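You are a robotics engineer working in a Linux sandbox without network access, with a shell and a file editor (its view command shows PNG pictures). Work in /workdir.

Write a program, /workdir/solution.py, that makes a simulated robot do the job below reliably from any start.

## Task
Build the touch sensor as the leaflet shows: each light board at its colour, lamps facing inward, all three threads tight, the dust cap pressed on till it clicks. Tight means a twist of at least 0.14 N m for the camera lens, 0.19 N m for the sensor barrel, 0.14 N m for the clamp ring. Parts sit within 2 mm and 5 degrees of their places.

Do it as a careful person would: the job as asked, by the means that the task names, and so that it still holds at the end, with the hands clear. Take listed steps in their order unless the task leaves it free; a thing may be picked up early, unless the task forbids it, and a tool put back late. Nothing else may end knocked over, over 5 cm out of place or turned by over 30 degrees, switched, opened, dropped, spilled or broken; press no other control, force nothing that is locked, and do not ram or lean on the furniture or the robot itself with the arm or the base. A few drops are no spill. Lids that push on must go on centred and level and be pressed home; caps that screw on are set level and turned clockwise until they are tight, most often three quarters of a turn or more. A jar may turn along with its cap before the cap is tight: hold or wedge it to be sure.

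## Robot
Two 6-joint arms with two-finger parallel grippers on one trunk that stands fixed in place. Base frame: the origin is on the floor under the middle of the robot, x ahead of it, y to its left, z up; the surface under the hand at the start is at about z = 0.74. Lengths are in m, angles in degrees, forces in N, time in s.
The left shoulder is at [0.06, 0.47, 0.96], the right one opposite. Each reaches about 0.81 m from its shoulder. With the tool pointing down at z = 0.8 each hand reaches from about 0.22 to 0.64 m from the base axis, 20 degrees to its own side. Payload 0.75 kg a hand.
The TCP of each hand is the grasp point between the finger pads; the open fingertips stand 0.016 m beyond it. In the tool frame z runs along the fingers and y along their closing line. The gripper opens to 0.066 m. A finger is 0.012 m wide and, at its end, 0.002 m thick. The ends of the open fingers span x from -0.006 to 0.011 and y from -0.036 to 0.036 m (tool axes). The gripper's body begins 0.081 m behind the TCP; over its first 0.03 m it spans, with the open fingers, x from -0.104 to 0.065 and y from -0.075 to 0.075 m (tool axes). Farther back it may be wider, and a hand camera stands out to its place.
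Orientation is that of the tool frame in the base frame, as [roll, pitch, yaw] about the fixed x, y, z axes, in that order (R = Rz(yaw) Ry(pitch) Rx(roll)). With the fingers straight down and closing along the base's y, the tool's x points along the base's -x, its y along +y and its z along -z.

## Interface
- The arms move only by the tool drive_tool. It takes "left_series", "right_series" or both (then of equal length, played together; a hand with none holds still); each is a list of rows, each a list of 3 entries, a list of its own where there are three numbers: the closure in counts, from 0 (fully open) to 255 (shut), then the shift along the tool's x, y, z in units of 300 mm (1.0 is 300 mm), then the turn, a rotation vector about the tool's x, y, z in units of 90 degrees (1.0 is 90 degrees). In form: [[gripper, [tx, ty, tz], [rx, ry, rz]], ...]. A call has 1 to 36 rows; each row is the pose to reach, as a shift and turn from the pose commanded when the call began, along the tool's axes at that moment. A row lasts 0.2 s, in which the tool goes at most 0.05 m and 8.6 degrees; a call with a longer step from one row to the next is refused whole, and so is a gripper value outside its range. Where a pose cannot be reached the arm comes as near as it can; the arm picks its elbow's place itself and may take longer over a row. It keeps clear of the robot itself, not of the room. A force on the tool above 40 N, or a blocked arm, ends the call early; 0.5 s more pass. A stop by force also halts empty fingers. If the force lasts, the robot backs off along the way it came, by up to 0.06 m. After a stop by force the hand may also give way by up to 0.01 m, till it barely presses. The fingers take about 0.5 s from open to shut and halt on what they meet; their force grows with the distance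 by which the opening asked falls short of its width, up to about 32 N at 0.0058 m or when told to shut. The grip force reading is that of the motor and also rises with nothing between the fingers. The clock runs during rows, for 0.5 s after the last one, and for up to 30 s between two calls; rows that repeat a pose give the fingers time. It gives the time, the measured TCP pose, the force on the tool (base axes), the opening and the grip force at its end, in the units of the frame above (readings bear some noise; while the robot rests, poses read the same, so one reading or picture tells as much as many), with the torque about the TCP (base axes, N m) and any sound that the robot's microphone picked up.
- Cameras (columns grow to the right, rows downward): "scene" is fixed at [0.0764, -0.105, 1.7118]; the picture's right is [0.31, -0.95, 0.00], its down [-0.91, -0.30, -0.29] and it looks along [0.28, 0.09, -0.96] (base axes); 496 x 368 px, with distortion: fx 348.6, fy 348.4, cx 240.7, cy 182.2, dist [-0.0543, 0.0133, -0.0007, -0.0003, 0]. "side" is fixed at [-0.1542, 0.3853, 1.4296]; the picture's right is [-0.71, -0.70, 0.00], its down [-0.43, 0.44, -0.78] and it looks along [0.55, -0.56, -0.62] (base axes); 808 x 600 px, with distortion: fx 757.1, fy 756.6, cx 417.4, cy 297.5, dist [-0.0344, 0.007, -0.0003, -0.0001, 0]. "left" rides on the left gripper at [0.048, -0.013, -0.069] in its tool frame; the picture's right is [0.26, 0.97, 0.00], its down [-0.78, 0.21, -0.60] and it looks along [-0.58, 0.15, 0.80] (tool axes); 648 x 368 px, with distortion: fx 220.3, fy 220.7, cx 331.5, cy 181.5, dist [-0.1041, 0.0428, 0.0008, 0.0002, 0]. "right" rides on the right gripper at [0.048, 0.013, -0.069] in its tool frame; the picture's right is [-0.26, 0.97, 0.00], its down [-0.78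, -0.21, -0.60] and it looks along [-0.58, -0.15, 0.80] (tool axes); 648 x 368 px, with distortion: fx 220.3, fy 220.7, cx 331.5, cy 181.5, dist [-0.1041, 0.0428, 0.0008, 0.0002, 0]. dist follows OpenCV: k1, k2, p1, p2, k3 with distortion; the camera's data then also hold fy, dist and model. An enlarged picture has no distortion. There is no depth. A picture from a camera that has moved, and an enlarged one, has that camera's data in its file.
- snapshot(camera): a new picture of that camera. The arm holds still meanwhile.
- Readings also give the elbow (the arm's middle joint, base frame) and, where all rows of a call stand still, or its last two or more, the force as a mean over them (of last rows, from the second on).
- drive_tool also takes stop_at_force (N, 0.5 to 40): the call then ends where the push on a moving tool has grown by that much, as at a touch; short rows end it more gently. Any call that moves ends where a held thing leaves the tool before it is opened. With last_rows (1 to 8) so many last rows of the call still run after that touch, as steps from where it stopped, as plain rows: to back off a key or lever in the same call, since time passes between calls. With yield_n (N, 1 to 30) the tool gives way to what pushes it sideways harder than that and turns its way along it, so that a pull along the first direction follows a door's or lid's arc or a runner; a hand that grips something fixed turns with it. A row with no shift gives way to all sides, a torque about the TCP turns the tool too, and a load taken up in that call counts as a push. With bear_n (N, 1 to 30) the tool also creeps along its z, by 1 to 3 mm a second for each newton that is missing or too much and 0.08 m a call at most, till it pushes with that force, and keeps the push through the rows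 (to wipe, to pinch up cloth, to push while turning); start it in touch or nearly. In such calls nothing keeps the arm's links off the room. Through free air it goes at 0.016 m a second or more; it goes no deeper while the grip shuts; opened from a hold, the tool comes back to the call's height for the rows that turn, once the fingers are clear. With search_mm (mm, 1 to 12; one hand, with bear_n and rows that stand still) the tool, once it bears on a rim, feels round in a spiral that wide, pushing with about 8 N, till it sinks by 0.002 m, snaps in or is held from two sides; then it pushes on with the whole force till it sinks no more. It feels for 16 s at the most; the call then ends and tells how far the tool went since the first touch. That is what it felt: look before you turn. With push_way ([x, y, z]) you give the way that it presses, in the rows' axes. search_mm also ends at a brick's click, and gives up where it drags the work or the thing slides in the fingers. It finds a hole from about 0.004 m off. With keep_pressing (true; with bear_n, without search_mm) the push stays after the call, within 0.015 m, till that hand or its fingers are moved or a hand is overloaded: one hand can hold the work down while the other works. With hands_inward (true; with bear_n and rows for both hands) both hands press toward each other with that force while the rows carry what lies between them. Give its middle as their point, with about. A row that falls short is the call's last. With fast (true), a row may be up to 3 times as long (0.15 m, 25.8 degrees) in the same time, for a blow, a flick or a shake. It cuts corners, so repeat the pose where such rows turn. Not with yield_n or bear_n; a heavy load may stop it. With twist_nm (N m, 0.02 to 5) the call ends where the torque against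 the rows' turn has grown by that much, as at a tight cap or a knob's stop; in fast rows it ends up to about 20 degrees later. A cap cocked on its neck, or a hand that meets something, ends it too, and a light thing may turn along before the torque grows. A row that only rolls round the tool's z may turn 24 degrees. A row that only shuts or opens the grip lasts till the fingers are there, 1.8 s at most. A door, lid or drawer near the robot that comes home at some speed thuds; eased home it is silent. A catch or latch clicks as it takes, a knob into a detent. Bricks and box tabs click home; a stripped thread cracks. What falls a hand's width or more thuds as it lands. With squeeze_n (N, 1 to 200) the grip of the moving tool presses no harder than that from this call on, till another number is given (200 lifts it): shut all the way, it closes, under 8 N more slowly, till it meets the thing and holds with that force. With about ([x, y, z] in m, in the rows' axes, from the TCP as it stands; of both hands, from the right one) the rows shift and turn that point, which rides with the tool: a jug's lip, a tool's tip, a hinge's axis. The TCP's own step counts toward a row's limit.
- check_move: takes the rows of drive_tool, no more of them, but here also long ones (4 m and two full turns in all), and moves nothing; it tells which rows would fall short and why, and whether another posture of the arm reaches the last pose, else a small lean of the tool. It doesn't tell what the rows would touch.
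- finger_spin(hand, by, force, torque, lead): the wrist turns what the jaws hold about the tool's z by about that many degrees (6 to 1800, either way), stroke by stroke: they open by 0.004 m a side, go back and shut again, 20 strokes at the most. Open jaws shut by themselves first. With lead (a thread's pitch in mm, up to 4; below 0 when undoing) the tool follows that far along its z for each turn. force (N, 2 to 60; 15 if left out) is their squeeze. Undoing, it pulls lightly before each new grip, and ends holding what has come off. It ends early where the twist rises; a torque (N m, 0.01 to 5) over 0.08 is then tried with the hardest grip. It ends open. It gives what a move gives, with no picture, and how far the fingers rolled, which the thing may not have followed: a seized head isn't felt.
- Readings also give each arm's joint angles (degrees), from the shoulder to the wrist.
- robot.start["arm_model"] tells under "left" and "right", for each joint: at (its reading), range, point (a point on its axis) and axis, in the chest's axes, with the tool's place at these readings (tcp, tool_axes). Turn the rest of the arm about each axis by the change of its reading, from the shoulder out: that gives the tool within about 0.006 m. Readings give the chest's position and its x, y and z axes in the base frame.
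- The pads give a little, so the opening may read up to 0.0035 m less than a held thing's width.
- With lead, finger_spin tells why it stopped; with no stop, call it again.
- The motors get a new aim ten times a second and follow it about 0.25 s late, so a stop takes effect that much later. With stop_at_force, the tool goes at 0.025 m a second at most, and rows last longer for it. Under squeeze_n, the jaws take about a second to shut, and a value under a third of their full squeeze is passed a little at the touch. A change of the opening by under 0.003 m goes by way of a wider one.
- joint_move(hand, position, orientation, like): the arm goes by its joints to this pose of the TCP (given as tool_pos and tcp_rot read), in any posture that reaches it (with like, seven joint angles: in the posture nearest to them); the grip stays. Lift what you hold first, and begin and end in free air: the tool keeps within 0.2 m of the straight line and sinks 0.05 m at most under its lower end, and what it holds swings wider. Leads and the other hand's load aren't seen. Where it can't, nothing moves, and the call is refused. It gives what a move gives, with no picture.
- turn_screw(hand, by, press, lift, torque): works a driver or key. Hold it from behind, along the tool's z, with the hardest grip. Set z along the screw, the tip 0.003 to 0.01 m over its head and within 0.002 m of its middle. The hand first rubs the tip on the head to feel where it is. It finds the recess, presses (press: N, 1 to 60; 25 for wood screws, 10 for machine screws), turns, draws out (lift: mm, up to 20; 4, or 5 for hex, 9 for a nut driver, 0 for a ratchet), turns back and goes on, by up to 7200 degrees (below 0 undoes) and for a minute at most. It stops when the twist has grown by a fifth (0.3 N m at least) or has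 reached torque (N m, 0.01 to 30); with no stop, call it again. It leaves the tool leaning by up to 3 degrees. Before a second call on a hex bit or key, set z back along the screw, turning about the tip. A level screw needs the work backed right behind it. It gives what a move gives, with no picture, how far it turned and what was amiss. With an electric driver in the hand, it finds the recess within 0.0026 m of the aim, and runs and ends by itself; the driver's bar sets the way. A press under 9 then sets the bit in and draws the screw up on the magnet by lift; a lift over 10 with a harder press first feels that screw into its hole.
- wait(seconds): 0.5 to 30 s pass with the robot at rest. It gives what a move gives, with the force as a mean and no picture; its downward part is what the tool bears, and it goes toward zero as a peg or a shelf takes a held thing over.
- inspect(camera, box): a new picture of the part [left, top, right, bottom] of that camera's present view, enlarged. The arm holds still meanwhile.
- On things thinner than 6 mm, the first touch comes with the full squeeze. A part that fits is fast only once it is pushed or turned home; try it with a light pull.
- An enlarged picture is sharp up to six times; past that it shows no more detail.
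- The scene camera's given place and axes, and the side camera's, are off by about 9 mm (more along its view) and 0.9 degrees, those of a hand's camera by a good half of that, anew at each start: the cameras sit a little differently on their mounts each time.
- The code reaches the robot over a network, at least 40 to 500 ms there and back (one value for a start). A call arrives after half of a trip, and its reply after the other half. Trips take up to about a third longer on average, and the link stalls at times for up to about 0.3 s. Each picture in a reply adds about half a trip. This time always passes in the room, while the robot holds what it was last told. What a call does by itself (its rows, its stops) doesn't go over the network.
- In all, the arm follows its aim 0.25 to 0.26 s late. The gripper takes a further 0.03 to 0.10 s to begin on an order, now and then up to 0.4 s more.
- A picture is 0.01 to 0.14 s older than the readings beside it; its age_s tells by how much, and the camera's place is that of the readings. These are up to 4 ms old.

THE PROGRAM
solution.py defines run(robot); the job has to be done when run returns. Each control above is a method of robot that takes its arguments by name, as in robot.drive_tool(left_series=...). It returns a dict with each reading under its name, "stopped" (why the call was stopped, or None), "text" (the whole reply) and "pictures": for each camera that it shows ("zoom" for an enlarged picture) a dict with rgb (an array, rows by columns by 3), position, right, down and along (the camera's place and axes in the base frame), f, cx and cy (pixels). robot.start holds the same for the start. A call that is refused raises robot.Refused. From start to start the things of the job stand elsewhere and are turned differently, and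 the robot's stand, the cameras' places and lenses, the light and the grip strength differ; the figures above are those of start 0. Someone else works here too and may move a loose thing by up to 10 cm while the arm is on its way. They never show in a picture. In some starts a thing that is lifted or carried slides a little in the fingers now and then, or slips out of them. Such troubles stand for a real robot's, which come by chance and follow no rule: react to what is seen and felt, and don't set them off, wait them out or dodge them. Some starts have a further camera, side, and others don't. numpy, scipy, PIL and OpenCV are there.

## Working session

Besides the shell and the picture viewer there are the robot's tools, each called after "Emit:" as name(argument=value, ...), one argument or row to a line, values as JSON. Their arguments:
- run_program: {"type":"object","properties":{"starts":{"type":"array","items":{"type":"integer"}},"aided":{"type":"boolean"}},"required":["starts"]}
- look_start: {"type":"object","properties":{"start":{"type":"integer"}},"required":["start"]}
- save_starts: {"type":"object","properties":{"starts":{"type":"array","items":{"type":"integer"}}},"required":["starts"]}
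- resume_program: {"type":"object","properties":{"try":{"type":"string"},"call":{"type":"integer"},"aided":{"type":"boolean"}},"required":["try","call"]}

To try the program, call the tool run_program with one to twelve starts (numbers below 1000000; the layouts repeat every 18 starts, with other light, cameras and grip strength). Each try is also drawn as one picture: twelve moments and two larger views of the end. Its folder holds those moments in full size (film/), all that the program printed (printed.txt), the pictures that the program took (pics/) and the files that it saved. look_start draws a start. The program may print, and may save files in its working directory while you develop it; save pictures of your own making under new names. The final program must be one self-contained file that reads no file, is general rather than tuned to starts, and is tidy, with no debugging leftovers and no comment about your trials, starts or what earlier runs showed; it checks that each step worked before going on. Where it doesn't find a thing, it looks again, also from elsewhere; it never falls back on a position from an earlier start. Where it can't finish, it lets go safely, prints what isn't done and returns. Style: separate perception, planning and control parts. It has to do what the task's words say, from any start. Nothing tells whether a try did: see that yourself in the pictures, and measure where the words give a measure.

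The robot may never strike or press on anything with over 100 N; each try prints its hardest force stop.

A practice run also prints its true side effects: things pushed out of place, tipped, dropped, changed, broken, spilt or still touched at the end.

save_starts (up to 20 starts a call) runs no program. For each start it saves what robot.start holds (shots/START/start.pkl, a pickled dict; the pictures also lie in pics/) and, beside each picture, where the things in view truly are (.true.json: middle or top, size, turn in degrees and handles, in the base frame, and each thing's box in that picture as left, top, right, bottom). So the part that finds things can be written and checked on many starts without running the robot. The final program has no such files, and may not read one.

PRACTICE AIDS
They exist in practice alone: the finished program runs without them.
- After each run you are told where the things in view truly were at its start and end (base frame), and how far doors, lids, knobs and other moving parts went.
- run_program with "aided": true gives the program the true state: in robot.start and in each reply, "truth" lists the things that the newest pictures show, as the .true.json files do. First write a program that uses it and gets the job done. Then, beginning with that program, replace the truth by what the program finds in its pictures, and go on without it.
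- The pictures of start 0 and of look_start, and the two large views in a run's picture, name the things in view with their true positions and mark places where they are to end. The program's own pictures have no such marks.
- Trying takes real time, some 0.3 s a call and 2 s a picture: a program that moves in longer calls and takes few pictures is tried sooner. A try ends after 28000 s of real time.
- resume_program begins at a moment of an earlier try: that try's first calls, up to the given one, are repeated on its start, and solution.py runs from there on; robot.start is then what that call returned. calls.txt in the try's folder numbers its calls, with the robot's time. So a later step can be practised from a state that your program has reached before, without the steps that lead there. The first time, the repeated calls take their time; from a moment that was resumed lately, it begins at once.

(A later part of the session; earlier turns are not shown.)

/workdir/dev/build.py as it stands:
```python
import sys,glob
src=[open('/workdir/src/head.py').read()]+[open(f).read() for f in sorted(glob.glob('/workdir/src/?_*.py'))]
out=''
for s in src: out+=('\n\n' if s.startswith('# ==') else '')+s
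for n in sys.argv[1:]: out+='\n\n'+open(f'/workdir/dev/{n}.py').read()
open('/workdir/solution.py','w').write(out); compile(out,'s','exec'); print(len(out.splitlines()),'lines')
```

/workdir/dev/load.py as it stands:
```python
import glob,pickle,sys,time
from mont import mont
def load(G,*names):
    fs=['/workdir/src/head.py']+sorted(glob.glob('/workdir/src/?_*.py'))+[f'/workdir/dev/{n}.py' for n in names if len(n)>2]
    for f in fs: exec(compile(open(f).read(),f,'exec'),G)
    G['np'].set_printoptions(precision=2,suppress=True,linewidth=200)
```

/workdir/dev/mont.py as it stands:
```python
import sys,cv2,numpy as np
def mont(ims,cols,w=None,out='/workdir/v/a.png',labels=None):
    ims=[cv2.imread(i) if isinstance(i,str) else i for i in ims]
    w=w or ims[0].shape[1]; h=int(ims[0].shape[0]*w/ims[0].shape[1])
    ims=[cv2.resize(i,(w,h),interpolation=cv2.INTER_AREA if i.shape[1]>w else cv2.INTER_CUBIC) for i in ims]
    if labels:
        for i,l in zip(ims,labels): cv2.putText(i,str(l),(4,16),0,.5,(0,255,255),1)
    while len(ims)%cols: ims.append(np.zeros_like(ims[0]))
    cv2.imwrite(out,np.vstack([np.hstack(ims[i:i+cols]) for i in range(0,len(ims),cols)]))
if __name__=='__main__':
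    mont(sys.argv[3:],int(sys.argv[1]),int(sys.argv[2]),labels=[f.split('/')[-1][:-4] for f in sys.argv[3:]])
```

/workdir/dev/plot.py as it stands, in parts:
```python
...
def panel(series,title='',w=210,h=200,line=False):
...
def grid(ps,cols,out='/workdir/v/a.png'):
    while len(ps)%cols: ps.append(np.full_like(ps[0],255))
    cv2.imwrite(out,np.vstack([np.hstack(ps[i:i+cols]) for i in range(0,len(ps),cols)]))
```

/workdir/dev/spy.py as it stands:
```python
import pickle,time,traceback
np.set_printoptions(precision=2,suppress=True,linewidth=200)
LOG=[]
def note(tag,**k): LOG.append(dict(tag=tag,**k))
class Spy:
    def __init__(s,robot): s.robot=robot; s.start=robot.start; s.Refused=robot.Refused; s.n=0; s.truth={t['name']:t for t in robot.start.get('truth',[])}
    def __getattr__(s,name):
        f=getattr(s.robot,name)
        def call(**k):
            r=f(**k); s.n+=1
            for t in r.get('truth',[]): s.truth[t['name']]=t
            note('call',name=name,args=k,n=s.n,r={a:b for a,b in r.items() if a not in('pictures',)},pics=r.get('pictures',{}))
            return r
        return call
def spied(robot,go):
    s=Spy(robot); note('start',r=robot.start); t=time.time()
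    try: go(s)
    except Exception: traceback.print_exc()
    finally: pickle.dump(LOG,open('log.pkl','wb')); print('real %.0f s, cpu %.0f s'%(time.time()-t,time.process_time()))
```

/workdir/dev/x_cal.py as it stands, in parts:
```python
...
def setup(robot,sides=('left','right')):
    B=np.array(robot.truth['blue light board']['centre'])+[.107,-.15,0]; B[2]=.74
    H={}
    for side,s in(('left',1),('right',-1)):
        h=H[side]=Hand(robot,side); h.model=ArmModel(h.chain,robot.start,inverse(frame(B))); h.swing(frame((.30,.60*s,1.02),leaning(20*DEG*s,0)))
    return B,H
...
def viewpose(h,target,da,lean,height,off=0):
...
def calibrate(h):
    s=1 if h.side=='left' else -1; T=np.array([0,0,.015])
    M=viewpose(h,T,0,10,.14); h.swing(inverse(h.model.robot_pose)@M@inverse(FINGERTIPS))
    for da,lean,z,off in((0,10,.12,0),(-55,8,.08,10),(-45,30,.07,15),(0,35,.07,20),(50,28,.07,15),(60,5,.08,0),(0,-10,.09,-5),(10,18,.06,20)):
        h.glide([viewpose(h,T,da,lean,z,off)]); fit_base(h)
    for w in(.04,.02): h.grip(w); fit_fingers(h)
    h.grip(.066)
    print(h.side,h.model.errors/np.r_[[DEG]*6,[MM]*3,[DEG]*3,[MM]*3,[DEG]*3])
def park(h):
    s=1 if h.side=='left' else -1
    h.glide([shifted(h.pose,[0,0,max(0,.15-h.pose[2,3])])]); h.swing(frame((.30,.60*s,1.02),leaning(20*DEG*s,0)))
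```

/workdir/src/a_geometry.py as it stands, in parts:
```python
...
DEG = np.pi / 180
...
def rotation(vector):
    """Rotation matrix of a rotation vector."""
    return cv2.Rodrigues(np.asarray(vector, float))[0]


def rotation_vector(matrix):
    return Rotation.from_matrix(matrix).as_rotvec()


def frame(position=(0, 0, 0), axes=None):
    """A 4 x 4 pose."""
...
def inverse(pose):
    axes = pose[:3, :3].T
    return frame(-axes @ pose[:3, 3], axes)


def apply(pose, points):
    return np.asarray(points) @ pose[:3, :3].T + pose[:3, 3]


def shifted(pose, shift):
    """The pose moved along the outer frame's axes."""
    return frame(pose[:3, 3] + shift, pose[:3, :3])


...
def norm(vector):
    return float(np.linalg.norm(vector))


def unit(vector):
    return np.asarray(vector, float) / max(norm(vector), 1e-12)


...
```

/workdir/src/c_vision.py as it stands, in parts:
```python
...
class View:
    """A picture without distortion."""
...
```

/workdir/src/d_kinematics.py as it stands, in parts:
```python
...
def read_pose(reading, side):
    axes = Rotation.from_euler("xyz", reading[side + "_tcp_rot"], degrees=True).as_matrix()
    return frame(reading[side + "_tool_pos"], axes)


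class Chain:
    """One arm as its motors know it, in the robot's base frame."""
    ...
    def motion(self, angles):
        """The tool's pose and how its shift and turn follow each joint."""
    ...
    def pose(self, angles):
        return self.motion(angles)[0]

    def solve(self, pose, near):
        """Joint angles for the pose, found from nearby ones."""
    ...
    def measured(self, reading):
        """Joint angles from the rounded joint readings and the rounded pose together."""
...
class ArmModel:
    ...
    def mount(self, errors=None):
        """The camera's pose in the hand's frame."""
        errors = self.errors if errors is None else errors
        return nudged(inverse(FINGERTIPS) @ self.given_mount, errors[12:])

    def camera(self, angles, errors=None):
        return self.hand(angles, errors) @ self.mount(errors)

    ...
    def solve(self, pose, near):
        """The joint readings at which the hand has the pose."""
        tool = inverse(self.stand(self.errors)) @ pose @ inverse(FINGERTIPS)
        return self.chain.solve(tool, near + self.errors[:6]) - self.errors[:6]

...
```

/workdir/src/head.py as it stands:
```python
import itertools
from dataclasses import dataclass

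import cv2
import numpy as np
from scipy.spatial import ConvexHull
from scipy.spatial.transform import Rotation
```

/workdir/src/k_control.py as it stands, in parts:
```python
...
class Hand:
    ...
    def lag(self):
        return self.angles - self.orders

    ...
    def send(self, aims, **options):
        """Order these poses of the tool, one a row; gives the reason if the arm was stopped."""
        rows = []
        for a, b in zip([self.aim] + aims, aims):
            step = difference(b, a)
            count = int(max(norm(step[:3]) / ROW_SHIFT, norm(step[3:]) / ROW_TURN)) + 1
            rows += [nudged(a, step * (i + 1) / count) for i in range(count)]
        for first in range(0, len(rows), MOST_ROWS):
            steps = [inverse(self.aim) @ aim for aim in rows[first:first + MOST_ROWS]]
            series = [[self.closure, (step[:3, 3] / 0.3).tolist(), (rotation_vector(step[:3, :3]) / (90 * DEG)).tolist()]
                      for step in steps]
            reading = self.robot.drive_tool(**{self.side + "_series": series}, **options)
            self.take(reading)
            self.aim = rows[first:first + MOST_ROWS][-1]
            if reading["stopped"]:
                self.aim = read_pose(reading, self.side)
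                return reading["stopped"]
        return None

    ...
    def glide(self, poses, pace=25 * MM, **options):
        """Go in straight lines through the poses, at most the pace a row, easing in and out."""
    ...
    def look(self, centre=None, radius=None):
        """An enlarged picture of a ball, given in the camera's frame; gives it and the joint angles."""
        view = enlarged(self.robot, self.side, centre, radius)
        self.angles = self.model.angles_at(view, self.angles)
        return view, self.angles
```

```bash
cd /workdir; cat $(ls -d runs/* | tail -1)/printed.txt
```

```text
left base 0.87 [-3.04  6.36  9.87] [-2.2  -0.13 -2.21]
left base 0.87 [-3.18  3.09  4.45] [0.29 0.4  0.01]
left base 0.88 [-0.25  2.19  1.94] [-0.06  0.15  0.2 ]
left base 0.89 [ 0.78 -0.07  0.04] [-0.06  0.08  0.17]
left base 0.94 [-0.92 -0.88 -0.63] [ 0.16 -0.11 -0.03]
left base 0.94 [ 0.16 -0.24 -0.45] [-0.04  0.08 -0.06]
left base 0.92 [0.15 0.13 0.3 ] [ 0.1  -0.07 -0.01]
left base 0.93 [ 0.07 -0.04 -0.1 ] [ 0.02 -0.03  0.03]
left fingers 0.99 [ 0.76 -1.14  0.46] [-0.19 -0.64  0.34] [0.07 0.14 0.34 0.21 0.38 0.17]
left fingers 0.95 [ 0.48 -0.28 -1.32] [-0.12  0.1  -0.08] [0.08 0.18 0.59 0.22 0.53 0.28]
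left [ -0.    -0.2   -0.25  -0.73   2.47  -1.32   6.14  -1.49  -4.86   0.15   0.23  -0.21   2.57  -5.21 -11.39  -0.28   0.15  -0.18]
lean 5 coarse [-0.12  0.    1.56] [-0.03 -0.09 -0.35]
 lat [1.2 0.3 1.5 0.6 0.1 0.1 0.9 0.8 0.7 0.9 1.4 0.5]
 z   [ 4.4  4.9  4.8  3.2  3.   2.9  2.   3.3  3.2  0.2 -3.3 -4.1] [-0.52 -0.49 -0.23]
lean 11 coarse [ 1.81 -0.55  1.45] [-0.31 -0.41  0.21]
 lat [1.6 1.2 1.1 0.4 0.2 0.5 0.3 0.3 0.3 0.  0.3 0.5]
 z   [ 5.1  3.7  1.7  1.1  1.3  0.5  0.4  0.3  0.3 -1.2 -1.8 -4.4] [-0.65 -0.67  0.21]
lean 9 coarse [0.91 0.12 1.37] [ 0.08  0.04 -0.27]
 lat [1.5 0.3 0.4 0.6 0.8 0.5 0.6 0.7 0.4 0.7 0.7 0.5]
 z   [4.5 3.4 2.1 1.7 1.7 1.5 1.6 1.5 1.4 1.4 1.1 1.3] [-0.14 -0.34 -0.28]
lean 5 coarse [-0.    2.42 -1.93] [0.33 0.29 0.32]
 lat [1.6 0.2 0.2 0.1 0.4 0.3 0.6 0.2 0.9 1.  0.9 0.1]
 z   [9.9 9.6 9.4 9.  7.9 7.6 7.2 6.9 7.  4.4 2.8 2.7] [-0.05  0.01  0.35]
[[-0.01  0.01 -0.2   0.03  0.03 -0.06]
 [-0.04  0.13 -0.49  0.02  0.03 -0.18]]
right base 0.89 [ -0.1   -1.37 -11.58] [1.15 0.21 1.49]
right base 0.91 [ 4.66 -0.89 -0.28] [ 0.12 -0.04 -0.03]
right base 0.91 [-0.94 -1.27 -1.76] [ 0.03  0.02 -0.23]
right base 0.86 [-0.13  0.26  0.21] [ 0.01  0.02 -0.03]
right base 0.86 [ 0.09  0.66 -0.21] [-0.04 -0.05 -0.21]
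right base 0.87 [ 0.24  0.13 -0.26] [ 0.01 -0.09  0.03]
right base 0.92 [-0.19  0.09 -0.05] [ 0.05 -0.08  0.03]
right base 0.89 [-0.04 -0.05  0.12] [-0.07  0.12  0.06]
right fingers 0.99 [ 0.49 -1.44 -0.99] [-0.1   0.37 -0.08] [0.07 0.12 0.26 0.2  0.38 0.17]
right fingers 0.99 [ 0.45 -0.64 -2.27] [-0.1  -0.06  0.36] [0.07 0.14 0.45 0.2  0.52 0.28]
right [ 0.11  0.53 -0.65 -1.52 -0.24 -0.23 -4.12  3.34 -0.72  0.38 -0.14  0.2  -3.59 -1.65  6.89  0.05 -0.07  0.32]
lean 10 coarse [ 0.6  -0.07  1.74] [ 0.32 -0.04  0.25]
 lat [0.4 0.5 0.3 0.4 0.1 0.3 0.7 0.8 0.3 1.7 1.1 0.5]
 z   [ 4.2  4.8  4.9  4.7  3.3  2.8  1.2 -0.4 -0.5  2.1  2.3  1.8] [ 0.99 -0.53  0.34]
lean 5 coarse [-1.    0.87  1.77] [-0.1   0.06  0.07]
 lat [0.5 0.2 0.6 1.6 0.9 0.5 0.3 0.2 0.3 0.5 1.  0.5]
 z   [ 5.8  4.9  4.2  0.7  0.6  0.1  0.1  0.  -0.1 -0.4 -3.2 -3.5] [ 0.4  -0.43  0.3 ]
lean 5 coarse [ 0.65 -1.06 -1.36] [-0.57  0.07 -0.38]
 lat [1.8 0.8 0.2 0.3 1.  0.6 0.6 0.2 0.4 0.4 0.4 0.4]
 z   [7.5 6.2 6.2 6.2 5.8 6.3 5.9 5.6 5.6 5.5 5.4 5.3] [ 0.02 -0.49  0.07]
lean 8 coarse [0.39 1.37 1.44] [ 0.18 -0.3  -0.05]
 lat [0.6 0.4 0.4 0.3 0.2 0.3 0.3 0.4 0.5 0.4 0.3 0.2]
 z   [5.1 5.4 5.3 5.1 5.  4.9 5.  5.  5.  4.9 4.7 4.5] [ 0.72 -0.24 -0.05]
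[[-0.01 -0.02 -0.26 -0.07  0.2   0.27]
 [-0.01 -0.17 -0.35 -0.06  0.18  0.29]]
real 156 s, cpu 4 s
```

```bash
cd /workdir; cat > /tmp/d.py <<'E'
import sys; sys.path.insert(0,'/workdir/dev')
from load import *; load(globals())
from plot import *
L=pickle.load(open('runs/009_start4/log.pkl','rb')); s0=pickle.load(open('shots/4/start.pkl','rb')); h='left'; K=Chain(s0,h)
W=np.array([np.r_[e['r'][h+'_wrist_force'],e['r'][h+'_ft_torque']] for e in L]); print('noise',np.diff(W[30:70],axis=0).std(0)/2**.5*[1,1,1,100,100,100])
L=pickle.load(open('runs/010_start4/log.pkl','rb'))
Q=np.array([e['q'][h] for e in L]); C=np.array([K.solve(e['cmd'][h],e['q'][h]) for e in L]); lag=(Q-C)/DEG
W=np.array([np.r_[e['r'][h+'_wrist_force'],e['r'][h+'_ft_torque']] for e in L]); i=np.arange(len(L)); ps=[]
for off in (0,.2):
    tau=[]
    for q,w in zip(Q,W):
        M,J=K.motion(q); tau.append(J.T@np.r_[w[:3],w[3:]+np.cross(-off*M[:3,2],w[:3])])
    tau=np.array(tau)
    ps+=[panel([np.c_[lag[:140,j],tau[:140,j]],np.c_[lag[144:,j],tau[144:,j]]],f'off{off} j{j}') for j in range(6)]
grid(ps,6)
E
python3 /tmp/d.py
```

```text
noise [0.75 0.55 0.45 1.73 2.32 1.72]
```

View /workdir/v/a.png

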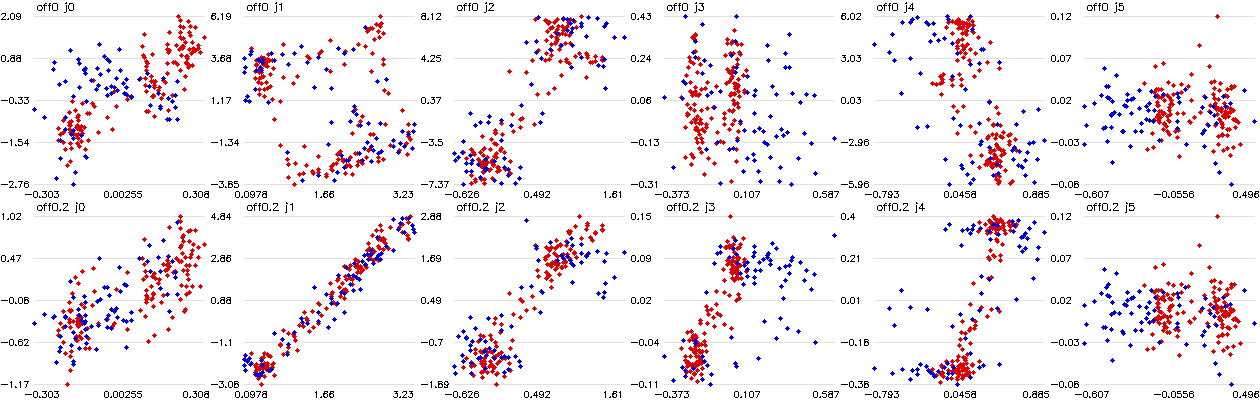

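```bash
cd /workdir; cat > /tmp/d.py <<'E'
import sys; sys.path.insert(0,'/workdir/dev')
from load import *; load(globals())
from plot import *
s0=pickle.load(open('shots/4/start.pkl','rb')); h='left'; K=Chain(s0,h); ps=[]
for run,sl in(('008',slice(0,86)),('009',slice(60,130)),('010',slice(0,110)),('010',slice(108,216))):
    L=pickle.load(open(f'runs/{run}_start4/log.pkl','rb'))[sl]
    Q=np.array([e['q'][h] for e in L]); C=np.array([K.solve(e['cmd'][h],e['q'][h]) if 'cmd' in e else e['P'][h][-1] for e in L]); lag=(Q-C)/DEG
    W=np.array([np.r_[e['r'][h+'_wrist_force'],e['r'][h+'_ft_torque']] for e in L]); i=np.arange(len(L))
    tau=[]
    for q,w in zip(Q,W):
        M,J=K.motion(q); tau.append(J.T@np.r_[w[:3],w[3:]+np.cross(-.2*M[:3,2],w[:3])])
    tau=np.array(tau)
    ps.append(panel([np.c_[i,lag[:,4]-tau[:,4]/1.6-.2],np.c_[i,lag[:,3]-tau[:,3]/.75]],run,1260,220,True))
grid(ps,1)
E
python3 /tmp/d.py
```

```text
(no output)
```

View /workdir/v/a.png

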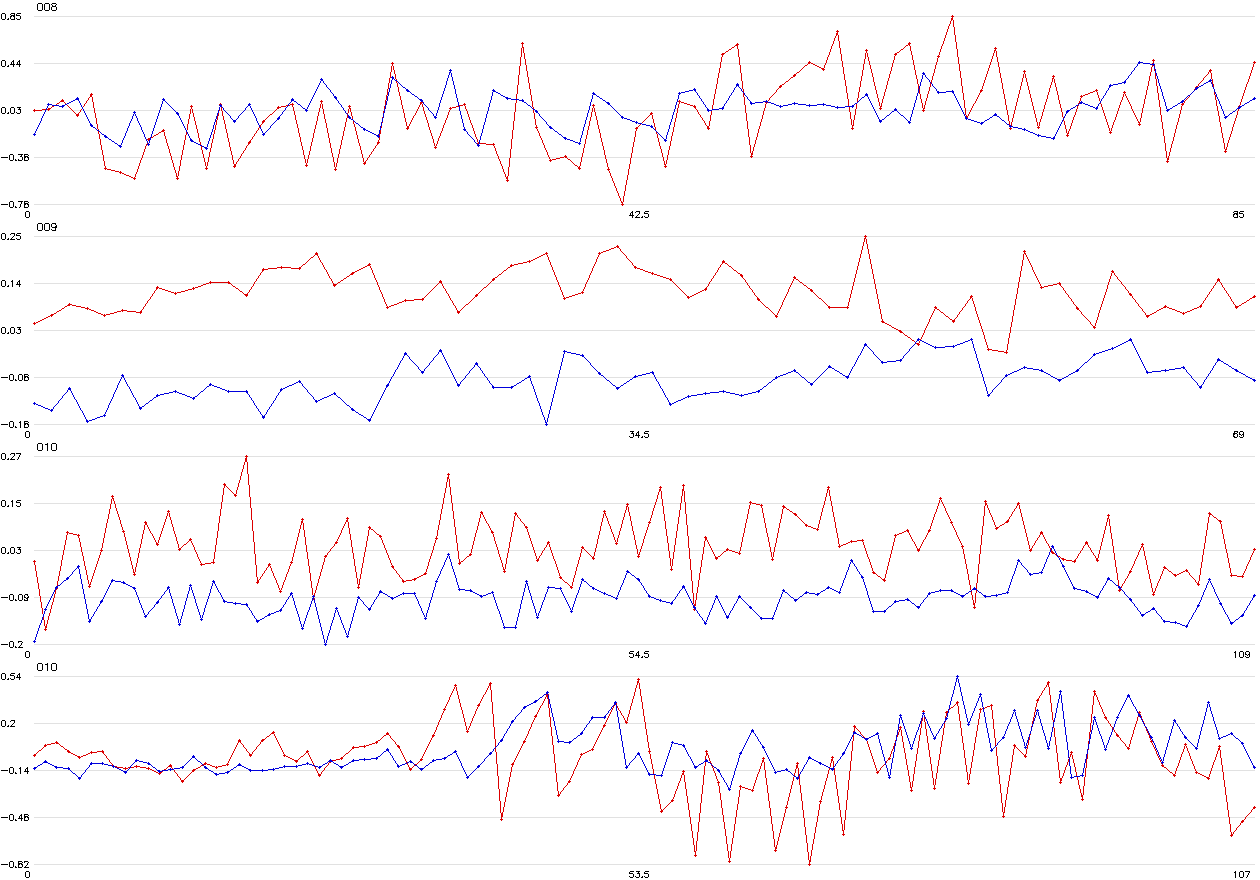

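```bash
cd /workdir; cat > /tmp/d.py <<'E'
import sys; sys.path.insert(0,'/workdir/dev')
from load import *; load(globals())
from plot import *
s0=pickle.load(open('shots/4/start.pkl','rb')); h='left'; K=Chain(s0,h); ps=[]
D=[]
for run,sl in(('008',slice(0,86)),('010',slice(144,216))):
    for e in pickle.load(open(f'runs/{run}_start4/log.pkl','rb'))[sl]:
        q=e['q'][h]; M=e['cmd'][h] if 'cmd' in e else K.pose(e['P'][h][-1]); T,J=K.motion(q); w=np.r_[e['r'][h+'_wrist_force'],e['r'][h+'_ft_torque']]
        tau=J.T@np.r_[w[:3],w[3:]+np.cross(-.2*T[:3,2],w[:3])]
        D.append((M,q,tau))
def score(f):
    r=np.array([((q-K.solve(f(M),q))/DEG-tau/[3,2.4,3,.75,1.6,1e9]) for M,q,tau in D]); return r.std(0)
def mat(R): u,_,v=np.linalg.svd(R); return u@v
print('none',score(lambda M:M))
for d in(.25,.5,1): print('rpy',d,score(lambda M:frame(M[:3,3],Rotation.from_euler('xyz',np.round(Rotation.from_matrix(M[:3,:3]).as_euler('xyz',degrees=True)/d)*d,degrees=True).as_matrix())))
print('rpyrad',score(lambda M:frame(M[:3,3],Rotation.from_euler('xyz',Rotation.from_matrix(M[:3,:3]).as_euler('xyz').round(2)).as_matrix())))
print('quat',score(lambda M:frame(M[:3,3],Rotation.from_quat(Rotation.from_matrix(M[:3,:3]).as_quat().round(2)).as_matrix())))
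print('rv',score(lambda M:frame(M[:3,3],rotation(rotation_vector(M[:3,:3]).round(2)))))
print('mat',score(lambda M:frame(M[:3,3],mat(M[:3,:3].round(2)))))
def zy(M,a,b):
    R=M[:3,:3].round(2); u=unit(R[:,a]); v=unit(R[:,b]-u*(u@R[:,b])); O=np.zeros((3,3)); O[:,a]=u; O[:,b]=v; c=3-a-b; O[:,c]=np.cross(O[:,(c+1)%3],O[:,(c+2)%3]); return frame(M[:3,3],O)
for a,b in((2,1),(2,0),(0,1),(1,2)): print('axes',a,b,score(lambda M:zy(M,a,b)))
E
python3 /tmp/d.py
```

```text
none [0.12 0.23 0.43 0.18 0.35 0.25]
rpy 0.25 [0.12 0.23 0.45 0.18 0.37 0.25]
rpy 0.5 [0.12 0.27 0.51 0.23 0.46 0.28]
rpy 1 [0.14 0.34 0.65 0.37 0.66 0.36]
rpyrad [0.12 0.27 0.52 0.27 0.47 0.3 ]
quat [0.14 0.33 0.65 0.4  0.66 0.4 ]
rv [0.12 0.27 0.54 0.23 0.47 0.3 ]
mat [0.13 0.28 0.55 0.25 0.5  0.3 ]
axes 2 1 [0.12 0.28 0.55 0.25 0.5  0.32]
axes 2 0 [0.12 0.28 0.55 0.25 0.5  0.29]
axes 0 1 [0.14 0.28 0.55 0.29 0.51 0.31]
axes 1 2 [0.14 0.29 0.56 0.3  0.52 0.35]
```

```bash
cd /workdir; cat > dev/replay.py <<'E'
def replay(path):
    """yield (entry, {side: aim rows}) tracking commanded poses"""
    L=pickle.load(open(path,'rb')); s0=L[0]['r']; aim={h:read_pose(s0,h) for h in('left','right')}; out=[]
    for e in L[1:]:
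        if e['tag']=='call':
            a=e['args']; e['rows']={}
            if e['name']=='joint_move': aim[a['hand']]=frame(a['position'],Rotation.from_euler('xyz',a['orientation'],degrees=True).as_matrix())
            if e['name']=='drive_tool':
                for h in aim:
                    if h+'_series' in a:
                        e['rows'][h]=[aim[h]@frame(np.array(r[1])*.3,rotation(np.array(r[2])*90*DEG)) for r in a[h+'_series']]; aim[h]=e['rows'][h][-1]
                        if e['r']['stopped']: aim[h]=read_pose(e['r'],h)
            e['aim']=dict(aim)
        out.append(e)
    return s0,out
def torques(K,r):
    h=K.side; T,J=K.motion(K.measured(r)); w=np.r_[r.get(h+'_mean force',r[h+'_wrist_force']),r[h+'_ft_torque']]
    return J.T@np.r_[w[:3],w[3:]+np.cross(-.2*T[:3,2],w[:3])]
E
cat > /tmp/d.py <<'E'
import sys; sys.path.insert(0,'/workdir/dev')
from load import *; load(globals(),'replay')
s0,L=replay('runs/011_start2/log.pkl'); h='left'; K=Chain(s0,h); qp=None;n=0
np.set_printoptions(formatter={'float':lambda x:'%5.2f'%x})
for e in L:
    if e.get('name')=='drive_tool' and h in e['rows']:
        q=K.measured(e['r']); c=K.solve(e['aim'][h],q); n+=1
        if 12<n<55: print(len(e['rows'][h]),'dc',(c-cp)[:5]/DEG,'dq',(q-qp)[:5]/DEG,'lag',(q-c)[:5]/DEG,'tau',torques(K,e['r'])[:5])
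        qp,cp=q,c
print(q/DEG)
E
python3 /tmp/d.py
```

```text
6 dc [ 0.04  1.16  3.10  0.05 -3.61] dq [-0.01  1.30  1.89  0.09 -3.03] lag [ 0.13  0.55 -0.30 -0.14  0.19] tau [-0.45 -2.65 -1.78  0.06  0.33]
1 dc [ 0.19  0.10 -0.02 -0.02 -0.09] dq [ 0.02  0.02  0.35  0.02 -0.12] lag [-0.04  0.47  0.06 -0.10  0.16] tau [ 0.13 -2.01 -1.53  0.09  0.31]
2 dc [-0.24  1.10 -2.98  0.00  1.89] dq [-0.03  0.86 -1.79 -0.01  1.28] lag [ 0.17  0.23  1.26 -0.11 -0.45] tau [-0.03 -2.88  1.15  0.08 -0.33]
1 dc [ 0.38  0.02  0.05 -0.05 -0.09] dq [ 0.16  0.16 -0.30 -0.02  0.15] lag [-0.06  0.36  0.91 -0.08 -0.22] tau [-0.35 -2.31  1.50  0.05 -0.34]
2 dc [-0.44 -0.80  1.02  0.06 -0.20] dq [-0.13  0.07  0.18  0.01  0.03] lag [ 0.25  1.23  0.07 -0.13  0.02] tau [ 0.26  0.23 -1.13  0.06  0.15]
2 dc [ 0.08  0.34  0.10 -0.00 -0.45] dq [-0.01 -0.00  0.05 -0.02 -0.23] lag [ 0.16  0.88  0.02 -0.15  0.24] tau [ 0.35 -1.01 -0.49  0.03  0.21]
1 dc [ 0.17  0.05  0.04 -0.02 -0.10] dq [-0.01  0.00  0.01 -0.00  0.00] lag [-0.02  0.83 -0.01 -0.13  0.34] tau [-0.08 -2.24 -0.16  0.04  0.19]
1 dc [ 0.08  0.08  0.03 -0.01 -0.12] dq [-0.02  0.03  0.12 -0.00 -0.38] lag [-0.12  0.78  0.07 -0.12  0.08] tau [ 0.17 -0.73 -1.16  0.03  0.35]
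1 dc [ 0.02  0.39 -0.95 -0.01  0.56] dq [ 0.02  0.03 -0.32  0.02  0.38] lag [-0.12  0.43  0.70 -0.08 -0.10] tau [ 0.04 -2.39  1.43  0.06 -0.32]
1 dc [-0.14 -0.63  0.95  0.02 -0.31] dq [ 0.00  0.07 -0.12 -0.02  0.11] lag [ 0.02  1.12 -0.37 -0.12  0.33] tau [ 0.02 -0.90 -0.89  0.05  0.13]
1 dc [-0.04 -0.41  0.55  0.01 -0.14] dq [ 0.01  0.04  0.50  0.01 -0.23] lag [ 0.07  1.58 -0.42 -0.12  0.23] tau [-0.33 -0.56 -1.57  0.03  0.32]
2 dc [-0.09  0.26  0.26  0.02 -0.52] dq [ 0.01  0.03  0.63  0.00 -0.67] lag [ 0.16  1.34 -0.05 -0.14  0.08] tau [ 0.05 -0.40 -1.20  0.03  0.33]
2 dc [-0.03  0.35  0.29  0.01 -0.64] dq [-0.02 -0.00  0.16 -0.00 -0.45] lag [ 0.17  0.99 -0.18 -0.15  0.27] tau [-0.16 -1.06 -1.27  0.03  0.35]
6 dc [ 0.86  0.94 -7.13 -1.22 -0.75] dq [ 0.59  0.72 -6.70 -1.01 -0.71] lag [-0.09  0.77  0.26  0.06  0.30] tau [-0.27 -2.79  1.02  0.09  0.12]
6 dc [-0.18  0.91  2.89  0.19 -3.25] dq [ 0.02  0.76  2.24  0.20 -2.83] lag [ 0.10  0.62 -0.40  0.06  0.72] tau [ 0.60 -2.94 -0.90 -0.08  0.20]
2 dc [-0.23  0.84 -2.15  0.04  1.31] dq [-0.19  0.64 -1.02  0.01  0.70] lag [ 0.15  0.42  0.73  0.04  0.11] tau [ 0.28 -3.10  0.79 -0.06 -0.29]
2 dc [ 0.40 -0.12  0.89 -0.09 -0.78] dq [-0.02  0.28 -0.25  0.00 -0.30] lag [-0.27  0.82 -0.41  0.13  0.59] tau [-0.02 -1.97 -1.51 -0.06  0.31]
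1 dc [ 0.10 -0.31  0.38 -0.03 -0.07] dq [ 0.12  0.05  0.25 -0.01 -0.02] lag [-0.25  1.18 -0.54  0.14  0.64] tau [-0.07 -0.76 -1.23 -0.01  0.29]
1 dc [-0.21  0.74 -0.97  0.05  0.23] dq [-0.03  0.30 -0.46 -0.01  0.15] lag [-0.07  0.73 -0.03  0.08  0.56] tau [ 0.16 -2.43  1.16 -0.04 -0.33]
1 dc [ 0.18 -0.29  0.66 -0.04 -0.38] dq [ 0.04  0.04 -0.10 -0.01 -0.03] lag [-0.21  1.06 -0.80  0.12  0.91] tau [ 0.17 -1.70 -0.74  0.01  0.36]
1 dc [-0.30  0.05  0.02  0.08 -0.06] dq [ 0.01  0.03  0.10  0.00 -0.22] lag [ 0.10  1.05 -0.73  0.05  0.75] tau [ 0.11 -2.31 -0.63 -0.07  0.03]
1 dc [-0.05  0.30 -0.66  0.01  0.36] dq [-0.01 -0.04  0.07  0.01  0.08] lag [ 0.14  0.71  0.01  0.05  0.47] tau [-0.18 -2.99  0.80 -0.07 -0.34]
1 dc [-0.01 -0.13  0.53  0.01 -0.40] dq [-0.01  0.05 -0.09 -0.00 -0.03] lag [ 0.14  0.89 -0.60  0.04  0.83] tau [-0.19 -2.14 -0.25 -0.08  0.31]
1 dc [-0.00  0.20 -0.48 -0.00  0.28] dq [-0.01  0.01  0.00 -0.00 -0.00] lag [ 0.14  0.70 -0.12  0.04  0.54] tau [ 0.11 -2.48  0.43 -0.11 -0.06]
1 dc [ 0.13  0.02 -0.11 -0.03  0.09] dq [-0.00  0.14 -0.00 -0.00 -0.03] lag [ 0.01  0.82 -0.01  0.07  0.43] tau [-0.20 -2.20  1.06 -0.03 -0.29]
1 dc [ 0.11  0.17 -0.07 -0.03 -0.10] dq [ 0.02  0.09 -0.06  0.00  0.06] lag [-0.08  0.74  0.00  0.10  0.58] tau [-0.63 -2.61  0.98 -0.01 -0.06]
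1 dc [-0.23 -0.36  0.77  0.06 -0.40] dq [-0.01  0.11  0.28 -0.00 -0.34] lag [ 0.14  1.21 -0.49  0.04  0.64] tau [ 0.93 -0.84 -1.24 -0.09  0.31]
5 dc [ 0.98 -4.85 -2.56 -1.73  5.70] dq [ 0.71 -2.42 -2.23 -1.77  5.39] lag [-0.13  3.64 -0.16 -0.01  0.33] tau [-0.14  4.77  1.49 -0.00 -0.13]
7 dc [-0.37  3.91  3.03  0.27 -3.60] dq [-0.02  0.74  3.30  0.09 -3.83] lag [ 0.21  0.46  0.11 -0.19  0.10] tau [ 0.49 -2.59 -1.88  0.09  0.32]
1 dc [-0.07  0.46 -1.04  0.01  0.57] dq [-0.02  0.18  0.04  0.02  0.07] lag [ 0.26  0.17  1.20 -0.19 -0.41] tau [ 0.70 -2.24  1.23  0.08 -0.30]
1 dc [-0.05  0.63 -1.22  0.01  0.58] dq [-0.04  0.61 -1.01 -0.04  0.46] lag [ 0.26  0.15  1.41 -0.23 -0.53] tau [ 0.47 -2.37  1.23  0.03 -0.33]
1 dc [ 0.18 -0.40  1.16 -0.04 -0.76] dq [-0.00  0.11  0.06 -0.01 -0.33] lag [ 0.08  0.67  0.30 -0.20 -0.10] tau [-0.15 -1.86 -1.60  0.09  0.31]
1 dc [ 0.11  0.45 -0.87 -0.02  0.42] dq [ 0.01  0.32 -0.57 -0.00  0.41] lag [-0.02  0.53  0.61 -0.18 -0.11] tau [-0.11 -2.70  1.01  0.05 -0.32]
1 dc [-0.11 -0.45  0.66  0.02 -0.21] dq [ 0.01  0.05 -0.10  0.00  0.03] lag [ 0.10  1.03 -0.15 -0.20  0.13] tau [-0.08 -0.89 -1.08  0.04  0.34]
1 dc [-0.16  0.35 -0.90  0.03  0.56] dq [-0.00 -0.06  0.12  0.01  0.21] lag [ 0.25  0.63  0.87 -0.22 -0.22] tau [-0.17 -2.30  1.03  0.10 -0.35]
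1 dc [-0.01  0.21  0.33  0.00 -0.53] dq [ 0.00  0.06 -0.11 -0.01 -0.18] lag [ 0.27  0.48  0.43 -0.23  0.14] tau [ 0.50 -2.48 -0.19  0.09  0.30]
1 dc [-0.01 -0.40  0.39  0.00  0.02] dq [-0.01  0.01  0.00  0.00 -0.04] lag [ 0.27  0.90  0.04 -0.23  0.09] tau [ 0.23 -1.37  0.14  0.01  0.04]
1 dc [ 0.03  0.22 -0.68 -0.01  0.46] dq [-0.02 -0.03  0.07  0.02  0.01] lag [ 0.21  0.64  0.80 -0.21 -0.36] tau [-0.21 -1.51  0.42 -0.05 -0.36]
1 dc [ 0.22 -0.36  0.74 -0.05 -0.38] dq [-0.11  0.03 -0.09  0.16  0.18] lag [-0.12  1.04 -0.03 -0.00  0.20] tau [ 0.01 -1.83  0.54 -0.05 -0.38]
1 dc [ 0.23  0.25  0.01 -0.05 -0.25] dq [ 0.10  0.05 -0.02 -0.03 -0.18] lag [-0.25  0.84 -0.06  0.02  0.27] tau [-0.13 -1.74 -1.10 -0.04  0.31]
1 dc [-0.32  0.29 -0.68  0.07  0.39] dq [-0.01 -0.08  0.11  0.05 -0.01] lag [ 0.06  0.47  0.74 -0.00 -0.12] tau [-0.30 -2.71  1.03 -0.05 -0.32]
5 dc [ 1.80 -10.70  9.73  0.25  2.01] dq [ 1.50 -7.74  8.51  0.21  2.20] lag [-0.24  3.43 -0.47 -0.04  0.06] tau [-0.23  4.60 -0.99 -0.03 -0.26]
[51.70 50.09 39.60  0.43 83.11  3.39]
```

```bash
cd /workdir; cat > /tmp/d.py <<'E'
import sys; sys.path.insert(0,'/workdir/dev')
from load import *; load(globals(),'replay')
s0=pickle.load(open('shots/4/start.pkl','rb')); h='left'; K=Chain(s0,h)
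np.set_printoptions(formatter={'float':lambda x:'%5.2f'%x})
L=pickle.load(open(f'runs/010_start4/log.pkl','rb'))
for e in L[140:182]+L[198:]:
    q=e['q'][h]; M=e['cmd'][h]; c=K.solve(M,q); t=torques(K,e['r']); J=K.motion(q)[1]
    d=(q-c)/DEG-t/[3,2.4,3,.75,1.6,1e9]-[0.03,1.3,.2,-.1,.22,.1]
    # best pure rotation slop
    A=np.linalg.inv(J)[:,3:]; w=1/np.array([.15,.15,.15,.04,.04,.25]); x=np.linalg.lstsq(A*w[:,None],-d*w,rcond=None)[0]
    print(e['tag'],Rotation.from_matrix(M[:3,:3]).as_euler('xyz',degrees=True),'d',d,'slop',x)
E
python3 /tmp/d.py
```

```text
z1.5/4 [180.00 25.00 180.00] d [-0.09 -0.05  0.09 -0.02  0.01 -0.17] slop [-0.08  0.00  0.16]
z1.5/4 [180.00 25.00 180.00] d [-0.04 -0.24  0.28  0.02 -0.16 -0.19] slop [-0.02  0.07  0.19]
z1.5/4 [180.00 25.00 180.00] d [ 0.18 -0.02  0.17 -0.04 -0.08 -0.23] slop [-0.11  0.05  0.24]
z1.5/4 [180.00 25.00 180.00] d [ 0.03  0.21 -0.18  0.03  0.09 -0.20] slop [-0.07 -0.05  0.16]
r.1 [180.00 25.10 180.00] d [ 0.13  0.54 -0.27  0.04  0.27 -0.25] slop [-0.12 -0.14  0.17]
r.1 [180.00 25.20 180.00] d [-0.04  0.12 -0.60  0.09  0.45 -0.30] slop [-0.12 -0.24  0.18]
r.1 [180.00 25.30 180.00] d [ 0.23  0.22 -0.07 -0.09  0.12 -0.28] slop [-0.23 -0.03  0.28]
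r.1 [180.00 25.40 180.00] d [ 0.10  0.08 -0.36 -0.02  0.30 -0.33] slop [-0.21 -0.14  0.27]
r.1 [180.00 25.50 180.00] d [-0.03  0.54 -0.36  0.08  0.46 -0.38] slop [-0.17 -0.24  0.25]
r.1 [180.00 25.60 180.00] d [-0.14 -0.13  0.51  0.17 -0.52 -0.35] slop [ 0.13  0.18  0.33]
r.1 [180.00 25.70 180.00] d [ 0.07  0.09  0.02  0.31 -0.12 -0.40] slop [ 0.16 -0.04  0.26]
r.1 [180.00 25.80 180.00] d [ 0.03 -0.05 -0.22  0.41  0.05 -0.45] slop [ 0.20 -0.15  0.24]
r.1 [180.00 25.90 180.00] d [ 0.01  0.07 -0.36  0.45  0.22 -0.51] slop [ 0.18 -0.24  0.25]
r.1 [180.00 26.00 180.00] d [ 0.08  0.38 -0.44  0.52  0.38 -0.57] slop [ 0.19 -0.34  0.25]
r.1 [180.00 26.10 180.00] d [ 0.03 -0.13  0.38  0.16 -0.34 -0.45] slop [ 0.04  0.11  0.39]
r.1 [180.00 26.20 180.00] d [-0.06 -0.22  0.21  0.16 -0.25 -0.47] slop [ 0.01  0.06  0.41]
r.1 [180.00 26.30 180.00] d [-0.10 -0.18  0.02  0.22 -0.05 -0.53] slop [ 0.01 -0.05  0.40]
r.1 [180.00 26.40 180.00] d [-0.11 -0.20 -0.03  0.33 -0.01 -0.58] slop [ 0.09 -0.10  0.39]
r.1 [180.00 26.50 180.00] d [-0.25  0.10 -0.11  0.34  0.16 -0.64] slop [ 0.03 -0.18  0.42]
r.1 [180.00 26.60 180.00] d [-0.07  0.06 -0.34  0.45  0.32 -0.69] slop [ 0.08 -0.28  0.40]
r.1 [180.00 26.70 180.00] d [-0.06  0.04 -0.16 -0.02  0.18 -0.05] slop [-0.08 -0.08  0.02]
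r.1 [180.00 26.80 180.00] d [-0.11  0.16 -0.56  0.08  0.49 -0.10] slop [-0.07 -0.25 -0.02]
r.3 [180.00 26.50 180.00] d [ 0.03 -0.07 -0.08 -0.08 -0.03  0.08] slop [-0.03  0.03 -0.04]
r.3 [180.00 26.20 180.00] d [ 0.09 -0.25  0.27 -0.08 -0.46  0.25] slop [ 0.12  0.24 -0.12]
r.3 [180.00 25.90 180.00] d [-0.05 -0.30  0.16  0.16 -0.38  0.33] slop [ 0.36  0.13 -0.32]
r.3 [180.00 25.60 180.00] d [-0.11 -0.15  0.21  0.13 -0.17 -0.04] slop [ 0.15  0.04  0.01]
r.3 [180.00 25.30 180.00] d [-0.07 -0.51  0.84 -0.02 -0.78  0.15] slop [ 0.20  0.37 -0.01]
r.3 [180.00 25.00 180.00] d [-0.13 -0.13 -0.03  0.03 -0.03  0.10] slop [ 0.08  0.01 -0.10]
r.3 [180.00 24.70 180.00] d [-0.04  0.12  0.34 -0.04 -0.25  0.24] slop [ 0.10  0.13 -0.17]
r.3 [180.00 24.40 180.00] d [ 0.23 -0.33  0.80 -0.19 -0.82  0.40] slop [ 0.14  0.44 -0.17]
r.3 [180.00 24.10 180.00] d [ 0.08  0.06  0.25  0.08 -0.28  0.17] slop [ 0.19  0.10 -0.15]
r.3 [180.00 23.80 180.00] d [ 0.02  0.21  0.17  0.24 -0.31  0.06] slop [ 0.31  0.06 -0.11]
r.3 [180.00 23.50 180.00] d [ 0.15  0.20  0.10  0.12 -0.08  0.07] slop [ 0.15 -0.00 -0.10]
r.3 [180.00 23.20 180.00] d [ 0.10 -0.33  0.95 -0.06 -0.75  0.21] slop [ 0.16  0.36 -0.07]
r.3 [180.00 22.90 180.00] d [-0.13 -0.18  0.45 -0.04 -0.44  0.13] slop [ 0.10  0.21 -0.05]
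r.3 [180.00 22.60 180.00] d [ 0.18  0.20  0.06 -0.11 -0.12  0.08] slop [-0.06  0.08 -0.02]
r.3 [180.00 22.30 180.00] d [-0.10 -0.28  0.92  0.05 -0.84  0.12] slop [ 0.24  0.36 -0.02]
r.3 [180.00 22.00 180.00] d [-0.01 -0.18  0.35  0.01 -0.39  0.14] slop [ 0.12  0.17 -0.09]
r.3 [180.00 21.70 180.00] d [ 0.02  0.19  0.26 -0.04 -0.07  0.15] slop [ 0.03  0.05 -0.12]
r.3 [180.00 21.40 180.00] d [ 0.10 -0.28  0.90  0.08 -0.63  0.20] slop [ 0.25  0.26 -0.13]
r.3/4 [180.00 21.70 180.00] d [-0.01  0.29 -0.25  0.23  0.15  0.06] slop [ 0.21 -0.14 -0.15]
r.3/4 [180.00 22.00 180.00] d [ 0.10  0.30 -0.06  0.18  0.06 -0.09] slop [ 0.12 -0.08  0.02]
rz1 [-180.00 26.80 -179.00] d [-0.16 -0.19  0.10  0.52 -0.26 -0.49] slop [ 0.35 -0.05  0.27]
rz1 [-180.00 26.80 -178.00] d [ 0.04  0.01 -0.22 -0.09 -0.04 -0.27] slop [-0.19  0.03  0.29]
rz1 [180.00 26.80 -177.00] d [ 0.04 -0.34  0.11 -0.08 -0.38 -0.10] slop [-0.04  0.19  0.19]
rz1 [-180.00 26.80 -176.00] d [-0.12 -0.02 -0.79  0.34  0.41 -0.52] slop [ 0.02 -0.31  0.26]
rz1 [-180.00 26.80 -175.00] d [ 0.02  0.28 -0.27  0.11  0.22 -0.30] slop [-0.07 -0.15  0.19]
rz1 [-180.00 26.80 -174.00] d [-0.21  0.15 -0.42  0.34  0.09 -0.53] slop [ 0.09 -0.18  0.32]
rz1 [180.00 26.80 -173.00] d [-0.21  0.03 -0.10  0.50 -0.00 -0.42] slop [ 0.30 -0.17  0.18]
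rz1 [-180.00 26.80 -172.00] d [-0.05  0.23 -0.39  0.35  0.25 -0.35] slop [ 0.14 -0.24  0.12]
rz1 [-180.00 26.80 -171.00] d [-0.12  0.07  0.01  0.19  0.04 -0.56] slop [-0.06 -0.12  0.42]
rz1 [-180.00 26.80 -170.00] d [-0.17  0.00 -0.05  0.01 -0.13 -0.45] slop [-0.15  0.01  0.43]
rz1 [180.00 26.80 -169.00] d [-0.00 -0.08  0.05  0.32 -0.20 -0.53] slop [ 0.12 -0.05  0.40]
rz1 [-180.00 26.80 -168.00] d [-0.05  0.27  0.08  0.20  0.02 -0.24] slop [ 0.08 -0.09  0.14]
rz1 [-180.00 26.80 -167.00] d [ 0.07  0.11  0.39  0.11 -0.18 -0.10] slop [ 0.10  0.04  0.10]
rz1 [-180.00 26.80 -166.00] d [ 0.05  0.13  0.33  0.44 -0.22 -0.29] slop [ 0.35 -0.06  0.16]
rz1 [-180.00 26.80 -165.00] d [ 0.01 -0.06 -0.01  0.19  0.01 -0.22] slop [ 0.09 -0.08  0.13]
rz1 [180.00 26.80 -164.00] d [-0.03 -0.45  0.85  0.23 -0.64 -0.58] slop [ 0.11  0.13  0.61]
rz1 [-180.00 26.80 -163.00] d [ 0.11 -0.15  0.62  0.15 -0.54 -0.28] slop [ 0.13  0.14  0.35]
rz1 [-180.00 26.80 -162.00] d [ 0.01 -0.39  0.58 -0.02 -0.43 -0.09] slop [ 0.03  0.17  0.21]
```

```bash
cd /workdir; cat > dev/x_views.py <<'E'
def go(robot):
    B,H=setup(robot); T=dict(robot.truth)
    for h in H.values():
        calibrate(h)
        for name,t in T.items():
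            if not any(k in name for k in('camera','diffuser','board','barrel','window','dome','clamp','dust')): continue
            P=np.array(t['centre'])-B
            if (P[1]>0)!=(h.side=='left'): continue
            r=max(t['size'])*.62+.005
            for da,lean,z,off in((-50,0,.06,0),(0,30,.05,15),(60,15,.05,10),(10,-15,.05,-5)) if 'board' not in name else ((40,0,.05,0),(0,25,.05,15),(-140,5,.05,5)) if 'green' not in name else ((100,5,.05,5),(40,-15,.05,0)):
                M=viewpose(h,P,da,lean,z+(.015 if 'barrel' in name else 0),off)
                h.glide([shifted(h.pose,[0,0,.03]),shifted(M,[0,0,.03]),M] if norm(M[:3,3]-h.pose[:3,3])>.08 else [M])
                v,q=h.look(apply(inverse(h.model.camera(h.angles)),P),r)
                note('part',name=name,view=v,camera=h.model.camera(q),P=P,t=t,mount=h.model.mount(),width=h.width)
                if 'board' in name:
                    v,q=h.look(apply(inverse(h.model.camera(h.angles)),P),.07); note('rack',view=v,camera=h.model.camera(q),P=np.array(T['blue light board']['centre'])-B,mount=h.model.mount(),width=h.width)
        park(h)
    for e in LOG:
        if 'view' in e: e['pic']=dict(rgb=e['view'].raw,f=e['view'].focal,cx=e['view'].centre[0],cy=e['view'].centre[1],position=e['view'].pose[:3,3],right=e['view'].pose[:3,0],down=e['view'].pose[:3,1],along=e['view'].pose[:3,2]); del e['view']
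_vi=View.__init__
def _v2(s,p): _vi(s,p); s.raw=p['rgb']
View.__init__=_v2
E
python3 - <<'E'
s=open('/workdir/dev/spy.py').read()
s=s.replace("LOG=[]\n","LOG=[]\n_out=open('out.txt','w'); _print=print\ndef print(*a,**k): _print(*a,**k,file=_out,flush=True)\n").replace("traceback.print_exc()","print(traceback.format_exc()); _print(traceback.format_exc()[-600:])").replace("print('real","_print('real")
open('/workdir/dev/spy.py','w').write(s)
E
python3 dev/build.py spy x_cal x_views
```

```text
829 lines
```

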